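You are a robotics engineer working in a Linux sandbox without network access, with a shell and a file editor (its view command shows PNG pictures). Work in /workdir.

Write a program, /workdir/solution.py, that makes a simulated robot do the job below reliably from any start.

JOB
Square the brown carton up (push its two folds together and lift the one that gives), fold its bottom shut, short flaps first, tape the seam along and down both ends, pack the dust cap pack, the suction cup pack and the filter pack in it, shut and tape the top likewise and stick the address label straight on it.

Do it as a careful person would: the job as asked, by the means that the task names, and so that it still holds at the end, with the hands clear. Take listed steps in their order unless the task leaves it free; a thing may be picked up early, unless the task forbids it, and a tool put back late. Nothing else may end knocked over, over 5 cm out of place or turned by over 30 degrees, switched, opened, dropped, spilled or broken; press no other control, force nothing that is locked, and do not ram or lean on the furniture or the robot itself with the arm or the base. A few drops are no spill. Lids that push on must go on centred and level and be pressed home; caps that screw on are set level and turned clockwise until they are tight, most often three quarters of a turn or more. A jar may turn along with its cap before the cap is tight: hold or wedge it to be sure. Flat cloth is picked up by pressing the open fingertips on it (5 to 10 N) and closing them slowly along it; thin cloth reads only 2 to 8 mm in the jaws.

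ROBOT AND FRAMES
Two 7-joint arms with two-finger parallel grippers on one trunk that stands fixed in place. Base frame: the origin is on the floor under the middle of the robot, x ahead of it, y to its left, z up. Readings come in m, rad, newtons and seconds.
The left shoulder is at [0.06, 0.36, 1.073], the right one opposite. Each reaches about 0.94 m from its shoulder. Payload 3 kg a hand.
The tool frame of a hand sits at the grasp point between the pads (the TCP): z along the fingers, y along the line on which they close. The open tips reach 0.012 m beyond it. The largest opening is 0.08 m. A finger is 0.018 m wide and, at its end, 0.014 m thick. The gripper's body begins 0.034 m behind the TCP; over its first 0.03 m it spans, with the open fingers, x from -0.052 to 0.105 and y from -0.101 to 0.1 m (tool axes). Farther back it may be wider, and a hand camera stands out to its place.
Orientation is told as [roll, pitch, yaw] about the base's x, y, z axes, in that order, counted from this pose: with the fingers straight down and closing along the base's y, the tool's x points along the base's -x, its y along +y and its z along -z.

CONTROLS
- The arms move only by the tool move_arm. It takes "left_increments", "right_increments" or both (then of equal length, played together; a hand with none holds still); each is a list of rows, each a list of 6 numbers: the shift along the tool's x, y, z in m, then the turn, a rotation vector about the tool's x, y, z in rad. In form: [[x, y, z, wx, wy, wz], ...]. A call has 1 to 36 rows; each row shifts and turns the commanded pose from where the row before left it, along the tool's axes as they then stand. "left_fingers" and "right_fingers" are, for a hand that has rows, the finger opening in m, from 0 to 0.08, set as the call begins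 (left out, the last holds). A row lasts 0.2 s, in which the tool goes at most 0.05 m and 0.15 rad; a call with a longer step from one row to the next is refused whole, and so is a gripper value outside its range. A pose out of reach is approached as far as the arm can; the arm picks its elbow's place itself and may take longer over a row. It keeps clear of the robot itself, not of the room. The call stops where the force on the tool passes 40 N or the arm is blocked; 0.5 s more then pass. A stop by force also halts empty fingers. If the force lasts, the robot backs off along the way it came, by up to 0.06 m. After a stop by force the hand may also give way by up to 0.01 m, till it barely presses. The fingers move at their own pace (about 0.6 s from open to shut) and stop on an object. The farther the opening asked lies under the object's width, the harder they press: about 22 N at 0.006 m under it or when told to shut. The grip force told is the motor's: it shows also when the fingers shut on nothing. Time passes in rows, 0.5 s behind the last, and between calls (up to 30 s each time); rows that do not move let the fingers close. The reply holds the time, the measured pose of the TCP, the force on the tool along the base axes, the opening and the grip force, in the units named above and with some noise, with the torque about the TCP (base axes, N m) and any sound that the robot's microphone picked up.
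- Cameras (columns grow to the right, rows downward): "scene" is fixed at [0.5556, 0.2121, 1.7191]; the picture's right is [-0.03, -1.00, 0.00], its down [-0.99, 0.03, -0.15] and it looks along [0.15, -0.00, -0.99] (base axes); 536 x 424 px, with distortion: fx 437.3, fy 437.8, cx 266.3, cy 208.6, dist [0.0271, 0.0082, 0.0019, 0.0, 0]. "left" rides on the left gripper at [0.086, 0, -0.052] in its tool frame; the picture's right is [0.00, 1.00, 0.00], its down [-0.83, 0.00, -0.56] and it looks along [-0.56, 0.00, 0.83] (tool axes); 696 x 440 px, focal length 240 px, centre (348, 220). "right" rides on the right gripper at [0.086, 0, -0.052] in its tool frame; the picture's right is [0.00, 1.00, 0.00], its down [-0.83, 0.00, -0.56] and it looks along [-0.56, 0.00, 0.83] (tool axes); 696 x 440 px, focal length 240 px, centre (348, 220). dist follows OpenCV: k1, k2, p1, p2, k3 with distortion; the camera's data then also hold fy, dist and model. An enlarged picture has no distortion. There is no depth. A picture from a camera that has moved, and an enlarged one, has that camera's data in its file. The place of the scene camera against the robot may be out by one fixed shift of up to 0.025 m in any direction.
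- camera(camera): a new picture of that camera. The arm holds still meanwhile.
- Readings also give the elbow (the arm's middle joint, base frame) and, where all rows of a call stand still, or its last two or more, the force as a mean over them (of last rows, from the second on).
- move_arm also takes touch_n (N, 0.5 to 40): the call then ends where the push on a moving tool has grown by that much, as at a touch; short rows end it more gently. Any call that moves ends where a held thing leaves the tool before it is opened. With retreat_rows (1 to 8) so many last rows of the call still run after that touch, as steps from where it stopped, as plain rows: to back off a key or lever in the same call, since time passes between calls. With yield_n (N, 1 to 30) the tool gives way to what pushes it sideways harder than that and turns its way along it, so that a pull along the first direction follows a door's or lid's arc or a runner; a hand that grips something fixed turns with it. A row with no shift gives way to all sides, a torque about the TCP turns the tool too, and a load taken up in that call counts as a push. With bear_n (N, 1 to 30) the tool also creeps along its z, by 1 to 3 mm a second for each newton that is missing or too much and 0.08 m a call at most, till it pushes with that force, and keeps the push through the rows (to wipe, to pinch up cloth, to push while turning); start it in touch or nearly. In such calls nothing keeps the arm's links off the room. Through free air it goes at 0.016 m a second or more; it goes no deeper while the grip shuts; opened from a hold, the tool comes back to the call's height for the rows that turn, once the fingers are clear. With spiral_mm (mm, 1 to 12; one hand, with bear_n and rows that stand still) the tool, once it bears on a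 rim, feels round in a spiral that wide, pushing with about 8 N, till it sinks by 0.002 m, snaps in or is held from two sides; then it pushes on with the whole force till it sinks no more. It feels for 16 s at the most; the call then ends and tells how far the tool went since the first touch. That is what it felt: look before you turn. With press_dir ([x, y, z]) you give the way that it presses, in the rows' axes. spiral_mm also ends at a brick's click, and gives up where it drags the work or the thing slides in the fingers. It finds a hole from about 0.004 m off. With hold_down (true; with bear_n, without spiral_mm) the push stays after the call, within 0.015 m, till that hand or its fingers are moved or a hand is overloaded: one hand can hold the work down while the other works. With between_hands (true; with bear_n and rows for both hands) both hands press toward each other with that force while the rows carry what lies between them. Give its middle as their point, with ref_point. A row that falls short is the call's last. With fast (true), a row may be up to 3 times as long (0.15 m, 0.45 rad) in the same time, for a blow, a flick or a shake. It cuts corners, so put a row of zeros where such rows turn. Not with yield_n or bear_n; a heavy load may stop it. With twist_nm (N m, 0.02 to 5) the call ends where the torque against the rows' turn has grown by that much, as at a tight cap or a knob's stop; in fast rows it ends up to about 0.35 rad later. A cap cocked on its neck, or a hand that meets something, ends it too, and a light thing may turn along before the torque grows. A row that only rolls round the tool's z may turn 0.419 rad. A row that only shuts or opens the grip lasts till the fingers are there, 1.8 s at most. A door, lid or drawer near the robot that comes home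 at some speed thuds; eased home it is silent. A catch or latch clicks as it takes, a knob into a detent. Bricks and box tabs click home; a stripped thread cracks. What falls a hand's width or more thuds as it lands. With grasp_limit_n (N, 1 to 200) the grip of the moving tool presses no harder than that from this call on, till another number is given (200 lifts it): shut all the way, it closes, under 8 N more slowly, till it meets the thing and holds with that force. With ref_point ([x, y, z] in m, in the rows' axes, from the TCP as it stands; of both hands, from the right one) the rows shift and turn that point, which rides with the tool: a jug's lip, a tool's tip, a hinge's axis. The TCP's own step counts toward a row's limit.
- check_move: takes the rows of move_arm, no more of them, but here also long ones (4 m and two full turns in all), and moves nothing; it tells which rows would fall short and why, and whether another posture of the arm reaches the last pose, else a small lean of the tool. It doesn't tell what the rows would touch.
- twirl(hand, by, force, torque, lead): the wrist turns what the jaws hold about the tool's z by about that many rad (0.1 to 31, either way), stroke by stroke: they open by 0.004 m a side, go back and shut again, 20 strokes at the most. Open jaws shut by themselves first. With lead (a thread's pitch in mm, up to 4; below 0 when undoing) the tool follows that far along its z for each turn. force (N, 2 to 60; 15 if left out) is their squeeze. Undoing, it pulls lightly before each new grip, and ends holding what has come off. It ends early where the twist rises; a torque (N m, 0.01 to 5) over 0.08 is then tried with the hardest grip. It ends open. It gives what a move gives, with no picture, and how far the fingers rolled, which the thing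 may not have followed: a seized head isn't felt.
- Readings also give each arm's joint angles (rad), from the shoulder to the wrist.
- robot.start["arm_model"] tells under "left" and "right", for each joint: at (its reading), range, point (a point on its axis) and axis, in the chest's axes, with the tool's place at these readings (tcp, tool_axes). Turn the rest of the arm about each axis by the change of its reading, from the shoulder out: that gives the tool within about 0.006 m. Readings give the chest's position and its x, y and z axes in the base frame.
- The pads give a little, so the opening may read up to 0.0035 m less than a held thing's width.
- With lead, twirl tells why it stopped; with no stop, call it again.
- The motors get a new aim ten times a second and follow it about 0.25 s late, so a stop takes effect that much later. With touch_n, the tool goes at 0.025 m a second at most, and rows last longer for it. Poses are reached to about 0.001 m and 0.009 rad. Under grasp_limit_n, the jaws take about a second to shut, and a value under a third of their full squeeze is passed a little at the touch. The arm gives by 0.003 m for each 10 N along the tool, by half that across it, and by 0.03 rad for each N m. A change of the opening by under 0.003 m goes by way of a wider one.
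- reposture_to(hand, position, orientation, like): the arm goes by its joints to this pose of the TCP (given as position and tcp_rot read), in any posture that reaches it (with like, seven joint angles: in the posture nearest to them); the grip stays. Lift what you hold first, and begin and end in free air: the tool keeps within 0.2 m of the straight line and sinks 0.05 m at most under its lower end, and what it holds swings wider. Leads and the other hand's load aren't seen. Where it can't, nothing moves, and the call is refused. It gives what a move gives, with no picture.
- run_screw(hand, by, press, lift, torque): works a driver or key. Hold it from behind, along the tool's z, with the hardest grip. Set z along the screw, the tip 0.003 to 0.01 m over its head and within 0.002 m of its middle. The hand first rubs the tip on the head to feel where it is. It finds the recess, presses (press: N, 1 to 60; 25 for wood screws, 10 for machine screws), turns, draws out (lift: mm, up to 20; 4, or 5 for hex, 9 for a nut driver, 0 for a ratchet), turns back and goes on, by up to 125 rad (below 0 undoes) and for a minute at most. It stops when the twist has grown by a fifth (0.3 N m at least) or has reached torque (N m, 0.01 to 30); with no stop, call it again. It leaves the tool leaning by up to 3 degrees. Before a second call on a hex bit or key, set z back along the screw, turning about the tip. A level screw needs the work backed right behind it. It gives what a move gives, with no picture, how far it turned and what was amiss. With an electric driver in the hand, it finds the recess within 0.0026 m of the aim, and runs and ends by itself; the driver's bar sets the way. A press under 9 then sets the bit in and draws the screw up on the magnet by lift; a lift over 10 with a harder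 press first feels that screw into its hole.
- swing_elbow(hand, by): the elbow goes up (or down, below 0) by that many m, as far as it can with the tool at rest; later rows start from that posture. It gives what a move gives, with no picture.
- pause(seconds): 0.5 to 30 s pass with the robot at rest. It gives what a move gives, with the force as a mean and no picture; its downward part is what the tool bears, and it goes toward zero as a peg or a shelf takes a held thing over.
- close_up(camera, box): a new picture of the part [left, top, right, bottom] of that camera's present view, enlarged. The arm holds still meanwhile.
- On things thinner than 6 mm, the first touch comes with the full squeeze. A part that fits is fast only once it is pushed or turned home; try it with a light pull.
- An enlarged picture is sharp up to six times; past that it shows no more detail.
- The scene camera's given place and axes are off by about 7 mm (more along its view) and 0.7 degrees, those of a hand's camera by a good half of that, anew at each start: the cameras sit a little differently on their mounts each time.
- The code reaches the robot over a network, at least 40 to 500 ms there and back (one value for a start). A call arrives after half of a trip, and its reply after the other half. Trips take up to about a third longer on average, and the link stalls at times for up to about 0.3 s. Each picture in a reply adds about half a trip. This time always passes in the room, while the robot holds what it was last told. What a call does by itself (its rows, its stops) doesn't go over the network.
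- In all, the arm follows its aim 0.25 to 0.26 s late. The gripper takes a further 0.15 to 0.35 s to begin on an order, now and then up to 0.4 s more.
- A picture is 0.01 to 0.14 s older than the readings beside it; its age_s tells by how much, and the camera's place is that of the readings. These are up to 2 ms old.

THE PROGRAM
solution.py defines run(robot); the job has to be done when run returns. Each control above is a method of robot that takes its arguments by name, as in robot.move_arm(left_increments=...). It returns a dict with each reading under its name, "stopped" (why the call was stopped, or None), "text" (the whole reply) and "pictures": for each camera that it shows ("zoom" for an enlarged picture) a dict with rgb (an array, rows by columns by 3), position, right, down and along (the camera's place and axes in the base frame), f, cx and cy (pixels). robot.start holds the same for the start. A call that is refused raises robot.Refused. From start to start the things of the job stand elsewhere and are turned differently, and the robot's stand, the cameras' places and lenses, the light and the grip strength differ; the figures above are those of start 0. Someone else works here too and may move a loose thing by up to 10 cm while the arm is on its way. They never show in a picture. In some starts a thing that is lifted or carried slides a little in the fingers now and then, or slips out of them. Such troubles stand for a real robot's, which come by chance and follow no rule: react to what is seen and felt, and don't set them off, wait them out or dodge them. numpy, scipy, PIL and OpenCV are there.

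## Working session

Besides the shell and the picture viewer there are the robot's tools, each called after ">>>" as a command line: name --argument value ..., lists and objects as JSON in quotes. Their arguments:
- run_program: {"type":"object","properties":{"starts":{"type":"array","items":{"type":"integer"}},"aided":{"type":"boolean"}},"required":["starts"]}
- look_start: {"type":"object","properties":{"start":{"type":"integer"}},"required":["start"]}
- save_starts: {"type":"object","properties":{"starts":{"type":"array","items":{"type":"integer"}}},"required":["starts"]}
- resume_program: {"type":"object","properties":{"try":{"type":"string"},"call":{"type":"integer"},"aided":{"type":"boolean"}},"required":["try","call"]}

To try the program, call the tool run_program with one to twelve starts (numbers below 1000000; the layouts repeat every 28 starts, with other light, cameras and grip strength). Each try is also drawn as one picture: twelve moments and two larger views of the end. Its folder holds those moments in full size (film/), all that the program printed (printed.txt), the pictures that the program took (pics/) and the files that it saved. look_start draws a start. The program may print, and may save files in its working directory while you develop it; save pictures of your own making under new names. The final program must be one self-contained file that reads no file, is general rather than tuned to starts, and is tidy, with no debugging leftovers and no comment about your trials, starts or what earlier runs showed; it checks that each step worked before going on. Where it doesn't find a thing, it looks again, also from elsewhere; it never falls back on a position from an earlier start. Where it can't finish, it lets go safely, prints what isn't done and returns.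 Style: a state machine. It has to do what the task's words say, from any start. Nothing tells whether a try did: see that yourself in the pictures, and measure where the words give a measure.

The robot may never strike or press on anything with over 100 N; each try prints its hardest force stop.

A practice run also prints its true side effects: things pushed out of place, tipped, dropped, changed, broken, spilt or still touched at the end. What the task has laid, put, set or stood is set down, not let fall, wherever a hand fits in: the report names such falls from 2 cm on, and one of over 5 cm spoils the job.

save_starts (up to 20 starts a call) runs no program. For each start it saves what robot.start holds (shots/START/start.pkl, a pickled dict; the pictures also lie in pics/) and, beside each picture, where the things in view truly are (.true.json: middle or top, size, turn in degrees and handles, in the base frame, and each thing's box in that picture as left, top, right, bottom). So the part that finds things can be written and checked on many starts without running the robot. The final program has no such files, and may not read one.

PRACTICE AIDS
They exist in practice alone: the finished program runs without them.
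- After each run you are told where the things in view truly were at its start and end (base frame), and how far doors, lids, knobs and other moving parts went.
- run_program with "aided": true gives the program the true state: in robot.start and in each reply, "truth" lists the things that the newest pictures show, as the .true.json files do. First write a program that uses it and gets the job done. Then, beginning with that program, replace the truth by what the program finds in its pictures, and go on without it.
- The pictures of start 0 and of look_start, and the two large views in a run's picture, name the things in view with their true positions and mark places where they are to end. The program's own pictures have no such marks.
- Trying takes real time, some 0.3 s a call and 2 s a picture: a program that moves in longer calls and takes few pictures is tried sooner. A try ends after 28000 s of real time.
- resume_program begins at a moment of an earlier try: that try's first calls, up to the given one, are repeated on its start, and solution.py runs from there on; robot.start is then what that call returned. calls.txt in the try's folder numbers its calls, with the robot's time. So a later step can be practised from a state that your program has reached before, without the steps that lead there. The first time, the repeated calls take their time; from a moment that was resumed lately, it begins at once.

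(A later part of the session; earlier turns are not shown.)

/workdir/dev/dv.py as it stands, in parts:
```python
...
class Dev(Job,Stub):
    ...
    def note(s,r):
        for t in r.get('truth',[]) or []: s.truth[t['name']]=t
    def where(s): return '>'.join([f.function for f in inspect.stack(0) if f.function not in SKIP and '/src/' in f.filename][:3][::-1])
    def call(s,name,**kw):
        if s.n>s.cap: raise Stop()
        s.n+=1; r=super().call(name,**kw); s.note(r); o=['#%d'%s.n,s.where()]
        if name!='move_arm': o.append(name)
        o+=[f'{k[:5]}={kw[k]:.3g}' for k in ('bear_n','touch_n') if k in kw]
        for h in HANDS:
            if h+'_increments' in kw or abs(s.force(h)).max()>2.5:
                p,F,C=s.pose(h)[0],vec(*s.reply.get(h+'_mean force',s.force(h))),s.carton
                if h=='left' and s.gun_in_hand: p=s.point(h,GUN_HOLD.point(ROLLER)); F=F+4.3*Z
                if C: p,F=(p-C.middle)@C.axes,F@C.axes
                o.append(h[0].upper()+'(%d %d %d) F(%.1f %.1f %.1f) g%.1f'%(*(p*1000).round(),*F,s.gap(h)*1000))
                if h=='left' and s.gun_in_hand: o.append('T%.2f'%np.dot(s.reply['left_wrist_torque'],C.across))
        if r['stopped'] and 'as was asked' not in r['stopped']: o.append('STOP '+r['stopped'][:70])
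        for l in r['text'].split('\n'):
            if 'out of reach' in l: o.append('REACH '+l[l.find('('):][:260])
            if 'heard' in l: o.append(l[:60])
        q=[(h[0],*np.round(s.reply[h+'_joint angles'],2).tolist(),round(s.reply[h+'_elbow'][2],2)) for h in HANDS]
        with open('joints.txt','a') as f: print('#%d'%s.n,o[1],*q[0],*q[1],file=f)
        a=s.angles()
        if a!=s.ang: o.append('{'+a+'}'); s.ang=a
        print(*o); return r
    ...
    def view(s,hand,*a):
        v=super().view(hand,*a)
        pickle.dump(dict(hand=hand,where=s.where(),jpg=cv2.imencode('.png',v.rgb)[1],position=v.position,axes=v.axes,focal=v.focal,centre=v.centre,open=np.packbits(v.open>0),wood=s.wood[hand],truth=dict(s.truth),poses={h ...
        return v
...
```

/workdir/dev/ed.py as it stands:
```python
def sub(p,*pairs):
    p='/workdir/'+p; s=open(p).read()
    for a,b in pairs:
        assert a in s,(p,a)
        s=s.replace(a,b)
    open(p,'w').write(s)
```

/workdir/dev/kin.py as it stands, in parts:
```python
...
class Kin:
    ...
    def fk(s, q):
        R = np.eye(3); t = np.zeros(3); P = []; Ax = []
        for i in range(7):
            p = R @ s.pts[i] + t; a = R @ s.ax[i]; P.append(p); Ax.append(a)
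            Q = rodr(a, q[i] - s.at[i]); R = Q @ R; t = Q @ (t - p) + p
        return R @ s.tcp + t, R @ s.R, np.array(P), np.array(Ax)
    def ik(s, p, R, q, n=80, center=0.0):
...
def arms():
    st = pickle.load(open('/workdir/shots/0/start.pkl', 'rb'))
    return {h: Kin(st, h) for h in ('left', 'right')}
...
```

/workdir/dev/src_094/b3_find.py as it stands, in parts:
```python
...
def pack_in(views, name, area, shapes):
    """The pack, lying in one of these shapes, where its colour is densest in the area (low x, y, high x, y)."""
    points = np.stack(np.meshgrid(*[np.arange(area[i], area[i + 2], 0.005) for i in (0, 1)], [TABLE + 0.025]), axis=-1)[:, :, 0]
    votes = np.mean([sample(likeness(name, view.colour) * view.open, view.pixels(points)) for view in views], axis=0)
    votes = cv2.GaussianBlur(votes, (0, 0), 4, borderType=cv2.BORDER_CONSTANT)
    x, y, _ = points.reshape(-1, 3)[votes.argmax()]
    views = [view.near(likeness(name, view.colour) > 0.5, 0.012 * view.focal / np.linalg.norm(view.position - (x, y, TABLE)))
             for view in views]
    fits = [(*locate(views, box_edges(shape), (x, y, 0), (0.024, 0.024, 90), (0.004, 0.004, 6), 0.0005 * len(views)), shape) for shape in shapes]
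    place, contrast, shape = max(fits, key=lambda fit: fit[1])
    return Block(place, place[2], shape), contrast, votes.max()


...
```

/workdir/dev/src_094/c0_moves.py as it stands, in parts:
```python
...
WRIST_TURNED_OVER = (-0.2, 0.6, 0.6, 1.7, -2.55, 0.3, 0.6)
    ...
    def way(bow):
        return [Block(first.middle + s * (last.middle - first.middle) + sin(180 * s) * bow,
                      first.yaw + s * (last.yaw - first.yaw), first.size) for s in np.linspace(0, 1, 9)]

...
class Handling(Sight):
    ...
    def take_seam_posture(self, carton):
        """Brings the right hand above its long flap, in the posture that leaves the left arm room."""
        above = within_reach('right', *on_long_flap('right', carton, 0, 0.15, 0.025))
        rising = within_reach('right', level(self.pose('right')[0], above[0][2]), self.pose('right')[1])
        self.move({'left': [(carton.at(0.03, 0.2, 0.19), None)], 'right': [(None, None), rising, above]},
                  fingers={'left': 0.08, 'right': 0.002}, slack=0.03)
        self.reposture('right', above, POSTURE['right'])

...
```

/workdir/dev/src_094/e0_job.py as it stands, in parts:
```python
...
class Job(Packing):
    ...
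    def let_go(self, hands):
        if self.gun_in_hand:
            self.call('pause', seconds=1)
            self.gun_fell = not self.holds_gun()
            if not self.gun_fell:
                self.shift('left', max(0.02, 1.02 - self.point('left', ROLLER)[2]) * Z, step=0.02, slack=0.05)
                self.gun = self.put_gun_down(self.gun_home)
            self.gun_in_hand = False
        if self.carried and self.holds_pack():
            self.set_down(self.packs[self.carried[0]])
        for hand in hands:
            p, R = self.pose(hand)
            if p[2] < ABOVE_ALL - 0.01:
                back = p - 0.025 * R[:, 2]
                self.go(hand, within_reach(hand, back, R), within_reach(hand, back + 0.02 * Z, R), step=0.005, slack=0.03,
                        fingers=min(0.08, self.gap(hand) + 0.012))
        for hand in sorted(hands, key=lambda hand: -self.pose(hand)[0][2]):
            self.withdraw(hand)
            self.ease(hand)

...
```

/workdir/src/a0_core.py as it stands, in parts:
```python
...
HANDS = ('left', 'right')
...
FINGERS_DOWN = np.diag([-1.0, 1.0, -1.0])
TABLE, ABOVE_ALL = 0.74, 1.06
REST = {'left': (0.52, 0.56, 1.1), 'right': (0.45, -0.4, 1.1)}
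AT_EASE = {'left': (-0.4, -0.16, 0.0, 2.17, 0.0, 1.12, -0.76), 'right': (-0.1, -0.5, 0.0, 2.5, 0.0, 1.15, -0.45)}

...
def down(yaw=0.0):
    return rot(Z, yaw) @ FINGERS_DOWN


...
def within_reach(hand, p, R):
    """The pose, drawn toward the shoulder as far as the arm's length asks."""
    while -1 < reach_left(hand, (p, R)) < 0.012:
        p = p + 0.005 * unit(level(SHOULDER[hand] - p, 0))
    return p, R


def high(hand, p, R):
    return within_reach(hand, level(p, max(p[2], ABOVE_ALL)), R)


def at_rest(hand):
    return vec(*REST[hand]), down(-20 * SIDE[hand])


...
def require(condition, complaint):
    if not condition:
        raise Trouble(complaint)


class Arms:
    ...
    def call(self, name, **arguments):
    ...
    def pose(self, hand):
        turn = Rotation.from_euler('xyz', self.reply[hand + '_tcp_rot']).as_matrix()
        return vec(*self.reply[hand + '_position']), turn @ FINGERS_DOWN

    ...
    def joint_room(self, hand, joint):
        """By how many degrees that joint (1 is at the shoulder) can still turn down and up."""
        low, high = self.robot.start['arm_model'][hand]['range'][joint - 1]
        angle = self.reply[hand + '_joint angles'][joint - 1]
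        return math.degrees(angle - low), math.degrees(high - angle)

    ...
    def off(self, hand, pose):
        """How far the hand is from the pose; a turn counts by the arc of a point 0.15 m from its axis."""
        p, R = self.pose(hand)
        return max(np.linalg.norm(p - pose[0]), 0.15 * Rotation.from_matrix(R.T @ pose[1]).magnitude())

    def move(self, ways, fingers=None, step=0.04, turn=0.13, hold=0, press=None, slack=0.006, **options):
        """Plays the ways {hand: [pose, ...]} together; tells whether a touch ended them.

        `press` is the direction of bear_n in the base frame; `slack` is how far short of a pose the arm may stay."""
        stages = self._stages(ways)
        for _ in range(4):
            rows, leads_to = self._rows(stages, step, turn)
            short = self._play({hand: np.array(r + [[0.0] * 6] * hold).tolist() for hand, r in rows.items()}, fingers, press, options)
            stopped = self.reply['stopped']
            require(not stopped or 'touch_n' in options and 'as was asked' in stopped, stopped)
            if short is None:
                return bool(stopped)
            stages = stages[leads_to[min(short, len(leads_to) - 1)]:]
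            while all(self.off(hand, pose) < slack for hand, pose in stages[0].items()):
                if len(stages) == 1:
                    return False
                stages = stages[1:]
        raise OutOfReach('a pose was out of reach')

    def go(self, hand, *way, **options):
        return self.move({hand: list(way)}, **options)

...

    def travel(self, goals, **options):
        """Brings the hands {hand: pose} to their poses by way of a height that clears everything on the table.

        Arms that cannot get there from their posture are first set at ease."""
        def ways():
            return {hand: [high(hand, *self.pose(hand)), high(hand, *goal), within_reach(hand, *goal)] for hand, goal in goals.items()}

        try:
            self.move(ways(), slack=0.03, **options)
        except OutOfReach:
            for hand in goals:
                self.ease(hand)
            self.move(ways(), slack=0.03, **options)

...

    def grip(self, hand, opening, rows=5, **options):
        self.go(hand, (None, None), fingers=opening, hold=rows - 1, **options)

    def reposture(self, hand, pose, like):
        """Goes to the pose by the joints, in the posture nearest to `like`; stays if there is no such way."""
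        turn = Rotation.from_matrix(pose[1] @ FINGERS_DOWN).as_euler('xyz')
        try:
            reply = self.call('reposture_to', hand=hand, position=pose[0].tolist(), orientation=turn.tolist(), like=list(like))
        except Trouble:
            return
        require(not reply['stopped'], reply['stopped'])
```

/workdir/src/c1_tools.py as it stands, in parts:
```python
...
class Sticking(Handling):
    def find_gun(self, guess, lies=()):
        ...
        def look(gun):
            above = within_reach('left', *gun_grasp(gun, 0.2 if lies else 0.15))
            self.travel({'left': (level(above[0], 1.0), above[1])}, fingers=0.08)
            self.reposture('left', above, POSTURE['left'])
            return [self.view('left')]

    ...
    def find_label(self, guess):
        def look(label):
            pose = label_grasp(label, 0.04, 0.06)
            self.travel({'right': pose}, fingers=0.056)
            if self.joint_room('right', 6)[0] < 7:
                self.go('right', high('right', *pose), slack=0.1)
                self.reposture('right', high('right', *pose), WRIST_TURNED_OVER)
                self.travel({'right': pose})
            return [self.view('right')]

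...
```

View /workdir/view/a.png

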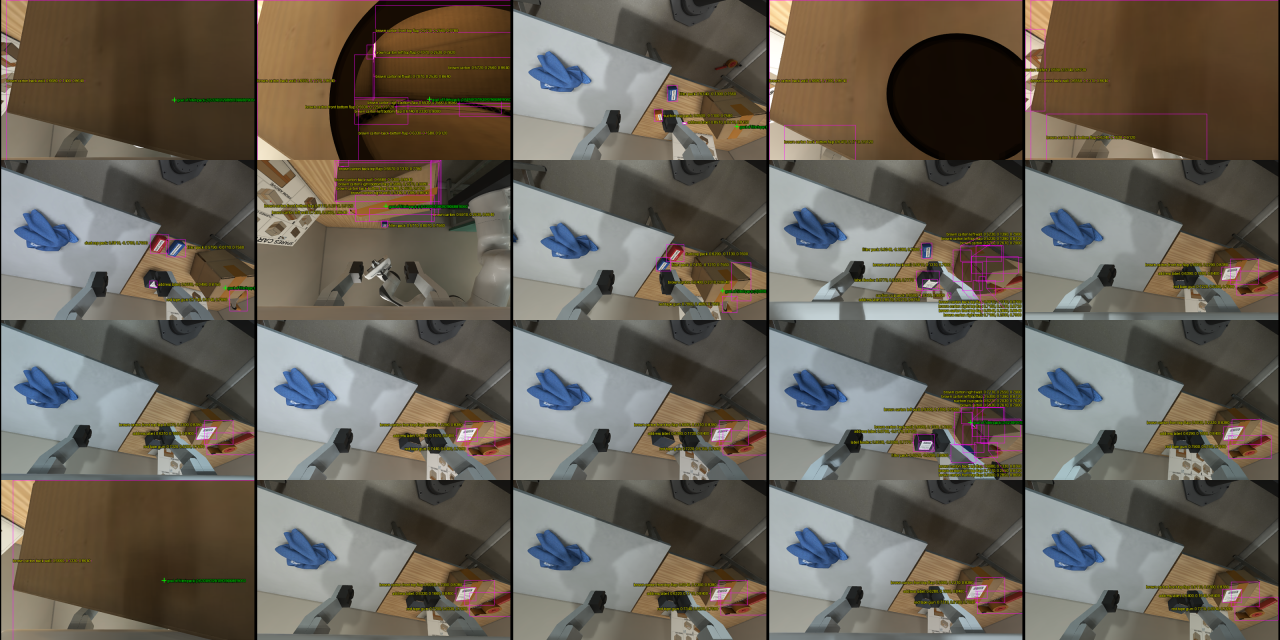

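```bash
cd /workdir/dev; python3 - <<'E'
from kin import *
K=arms()
for h,p,y,q in (('left',(0.56,0.58,1.1),-20,(-0.4,-0.16,0,2.17,0,1.12,-0.76)),('right',(0.58,-0.53,1.1),20,(0.3,-0.1,0,2.17,0,1.12,0.3))):
    for j1 in (.4,-.4,.3,-.3):
        q0=np.array(q,float); q0[0]=j1
        print(h,j1,K[h].fk(q0)[0].round(2),end=' ')
        r,e=K[h].ik(np.array(p),down(y),q0); print(r.round(2),round(e,4))
print(K['left'].lo,K['left'].hi,K['right'].lo,K['right'].hi)
E
grep -h "ease" ../runs/095_start105/joints.txt | head -4
```

```text
left 0.4 [0.52 0.16 1.1 ] [ 0.02 -0.03 -0.43  2.02 -0.01  1.14 -0.75] 0.0
left -0.4 [0.52 0.56 1.1 ] [-0.41 -0.02 -0.01  2.02 -0.    1.14 -0.76] 0.0
left 0.3 [0.54 0.21 1.1 ] [-0.03 -0.03 -0.38  2.02 -0.01  1.14 -0.76] 0.0
left -0.3 [0.54 0.51 1.1 ] [-0.36 -0.02 -0.06  2.02 -0.    1.14 -0.76] 0.0001
right 0.4 [ 0.52 -0.16  1.07] [ 0.12 -0.02 -0.44  2.02 -0.01  1.14 -0.66] 0.0
right -0.4 [ 0.52 -0.56  1.07] [-0.33 -0.02  0.01  2.02  0.    1.14 -0.66] 0.0001
right 0.3 [ 0.54 -0.21  1.07] [ 0.06 -0.02 -0.37  2.02 -0.01  1.14 -0.66] 0.0
right -0.3 [ 0.54 -0.51  1.07] [-0.28 -0.02 -0.04  2.02 -0.    1.14 -0.66] 0.0001
[-2.8623 -1.7279 -2.8623  0.1047 -2.8623 -0.576  -3.6477] [2.8623 1.7279 2.8623 3.0369 2.8623 3.1241 2.0769] [-2.8623 -1.7279 -2.8623  0.1047 -2.8623 -0.576  -3.6477] [2.8623 1.7279 2.8623 3.0369 2.8623 3.1241 2.0769]
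#46 recover>let_go>ease l 0.48 0.91 0.15 1.14 -0.13 1.09 0.71 1.2 r -0.5 -0.53 0.35 2.49 0.19 1.17 -0.61 1.39
#47 let_go>ease>reposture l 0.48 0.91 0.15 1.14 -0.13 1.09 0.71 1.2 r -0.1 -0.5 -0.0 2.49 -0.0 1.15 -0.45 1.39
#49 recover>let_go>ease l -0.13 -0.17 -0.26 2.17 -0.05 1.14 -0.71 1.4 r -0.1 -0.5 -0.0 2.49 0.0 1.15 -0.45 1.39
#50 let_go>ease>reposture l -0.4 -0.16 -0.01 2.17 0.0 1.13 -0.76 1.4 r -0.1 -0.5 -0.0 2.49 0.0 1.15 -0.45 1.39
```

```bash
cd /workdir; python3 - <<'E'
import sys,re; sys.path.insert(0,'/workdir/dev')
from ed import sub
s=open('src/a0_core.py').read()
i=s.index("    def travel(self, goals"); 
s=s[:i]+'''    def grip(self, hand, opening, rows=5, **options):
        self.go(hand, (None, None), fingers=opening, hold=rows - 1, **options)

    def travel(self, goals, **options):
        """Brings the hands {hand: pose} to their poses by way of a height that clears everything on the table.

        An arm that does not get there, or arrives wound up, is set at ease and comes again by its joints."""
        goals = {hand: within_reach(hand, *goal) for hand, goal in goals.items()}

        def come(hands):
            self.move({hand: [high(hand, *self.pose(hand)), high(hand, *goals[hand]), goals[hand]] for hand in hands}, slack=0.03, **options)

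        with suppress(OutOfReach):
            come(goals)
        awkward = [hand for hand in goals if self.wound_up(hand) or self.off(hand, goals[hand]) > 0.03]
        for hand in awkward:
            self.ease(hand)
        for hand in awkward:
            self.reposture(hand, high(hand, *goals[hand]), AT_EASE[hand])
            come([hand])

    def withdraw(self, *hands):
        self.travel({hand: at_rest(hand) for hand in hands})

    def wound_up(self, hand):
        """Whether the upper arm has turned far about its own axis, as it does when rows lead the elbow past the upright."""
        return min(self.joint_room(hand, 3)) < 90

    def ease(self, hand):
        """Takes the hand up and to its place of rest, and sets all joints far from their limits there."""
        self.go(hand, high(hand, *self.pose(hand)), at_rest(hand), slack=1)
        if not self.reposture(hand, at_rest(hand), AT_EASE[hand]):
            self.raise_elbow(hand)
            self.reposture(hand, at_rest(hand), AT_EASE[hand])

    def raise_elbow(self, hand):
        """Swings the elbow up as far as it goes."""
        for _ in range(2):
            with suppress(Trouble):
                self.call('swing_elbow', hand=hand, by=0.3)

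    def reposture(self, hand, pose, like):
        """Goes to the pose by the joints, in the posture nearest to `like`; tells whether there was such a way."""
        turn = Rotation.from_matrix(pose[1] @ FINGERS_DOWN).as_euler('xyz')
        try:
            reply = self.call('reposture_to', hand=hand, position=pose[0].tolist(), orientation=turn.tolist(), like=list(like))
        except Trouble:
            return False
        require(not reply['stopped'], reply['stopped'])
        return True

    def take_posture(self, hand, pose, like):
        """Changes to that posture at a pose in free air, by way of the place of rest if need be."""
        if not self.reposture(hand, pose, like):
            self.ease(hand)
            self.reposture(hand, high(hand, *pose), like)
            self.go(hand, high(hand, *pose), pose, slack=0.03)
'''
open('src/a0_core.py','w').write(s)
sub('src/a0_core.py',("REST = {'left': (0.52, 0.56, 1.1), 'right': (0.45, -0.4, 1.1)}","REST = {'left': (0.56, 0.58, 1.1), 'right': (0.58, -0.53, 1.1)}"),
("AT_EASE = {'left': (-0.4, -0.16, 0.0, 2.17, 0.0, 1.12, -0.76), 'right': (-0.1, -0.5, 0.0, 2.5, 0.0, 1.15, -0.45)}","AT_EASE = {'left': (-0.42, 0.0, 0.0, 2.02, 0.0, 1.14, -0.76), 'right': (0.32, 0.0, 0.0, 2.02, 0.0, 1.14, -0.8)}"),
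("""        for _ in range(4):
            rows, leads_to""","""        for attempt in range(5):
            rows, leads_to"""),
("""                stages = stages[1:]
        raise OutOfReach""","""                stages = stages[1:]
            for hand in HANDS if attempt == 2 else ():
                self.raise_elbow(hand)
        raise OutOfReach"""))
sub('src/c0_moves.py',("self.reposture('right', above","self.take_posture('right', above"))
sub('src/c1_tools.py',("self.reposture('left', above","self.take_posture('left', above"),
("""                self.reposture('right', high('right', *pose), WRIST_TURNED_OVER)
                self.travel({'right': pose})""","""                self.take_posture('right', high('right', *pose), WRIST_TURNED_OVER)
                self.go('right', within_reach('right', *pose), slack=0.03)"""))
sub('src/e0_job.py',("""            self.withdraw(hand)
            self.ease(hand)""","""            self.ease(hand)"""))
sub('src/b3_find.py',("> 0.5, 0.012 * view.focal","> 0.5, 0.02 * view.focal"),("(0.024, 0.024, 90)","(0.04, 0.04, 90)"))
E
cd dev; python3 - <<'E'
from kin import *
K=arms()
print(K['right'].fk(np.array((0.32, 0.0, 0.0, 2.02, 0.0, 1.14, -0.8)))[:2])
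print(K['right'].fk(np.array((-0.1, -0.5, 0.0, 2.5, 0.0, 1.15, -0.45)))[:2])
print(K['right'].fk(np.array((-0.32, 0.0, 0.0, 2.02, 0.0, 1.14, -0.66)))[:2])
print(K['left'].fk(np.array((-0.42, 0.0, 0.0, 2.02, 0.0, 1.14, -0.76)))[:2])
E
```

```text
(array([ 0.5803, -0.1878,  1.0881]), array([[-0.4356, -0.9   , -0.0175],
       [-0.9001,  0.4357, -0.0058],
       [ 0.0129,  0.0132, -0.9998]]))
(array([ 0.4484, -0.3993,  1.0974]), array([[-0.9393, -0.3429, -0.0084],
       [-0.3429,  0.9394,  0.0008],
       [ 0.0076,  0.0037, -1.    ]]))
(array([ 0.5803, -0.5328,  1.0881]), array([[-0.9426, -0.3334, -0.0175],
       [-0.3335,  0.9427,  0.0058],
       [ 0.0146,  0.0113, -0.9998]]))
(array([0.5605, 0.5834, 1.0881]), array([[-0.9427,  0.3333, -0.0169],
       [ 0.3335,  0.9427, -0.0075],
       [ 0.0134, -0.0127, -0.9998]]))
```

```bash
cd /workdir; sed -i 's/(0.32, 0.0, 0.0, 2.02, 0.0, 1.14, -0.8)/(-0.32, 0.0, 0.0, 2.02, 0.0, 1.14, -0.66)/' src/a0_core.py; python3 - <<'E'
s=open('dev/dv.py').read()
s=s.replace("s.n+=1; r=super().call(name,**kw); s.note(r);","s.n+=1\n        try: r=super().call(name,**kw)\n        except Trouble as e: print('#%d'%s.n,s.where(),'REFUSED',str(e)[:200]); raise\n        s.note(r);")
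s=s.replace("if 'out of reach' in l: o.append","if 'leant' in l: o.append(l[:60])\n            if 'out of reach' in l and name=='move_arm': o.append")
open('dev/dv.py','w').write(s)
E
cd /tmp; python3 /workdir/dev/dry.py 2 2>&1 | tail -3 | cut -c1-200; cd /workdir; dev/devmode.sh
```

```text
2; calls; 381; square_carton/r clear 0.012
{'square_carton': (np.float64(0.023), 54), 'fold_short': (np.float64(0.019), 90), 'fold_left': (np.float64(0.005), 97), 'make_room': (np.float64(0.005), 198), 'stick_label': (np.float64(0.022), 363)}
```

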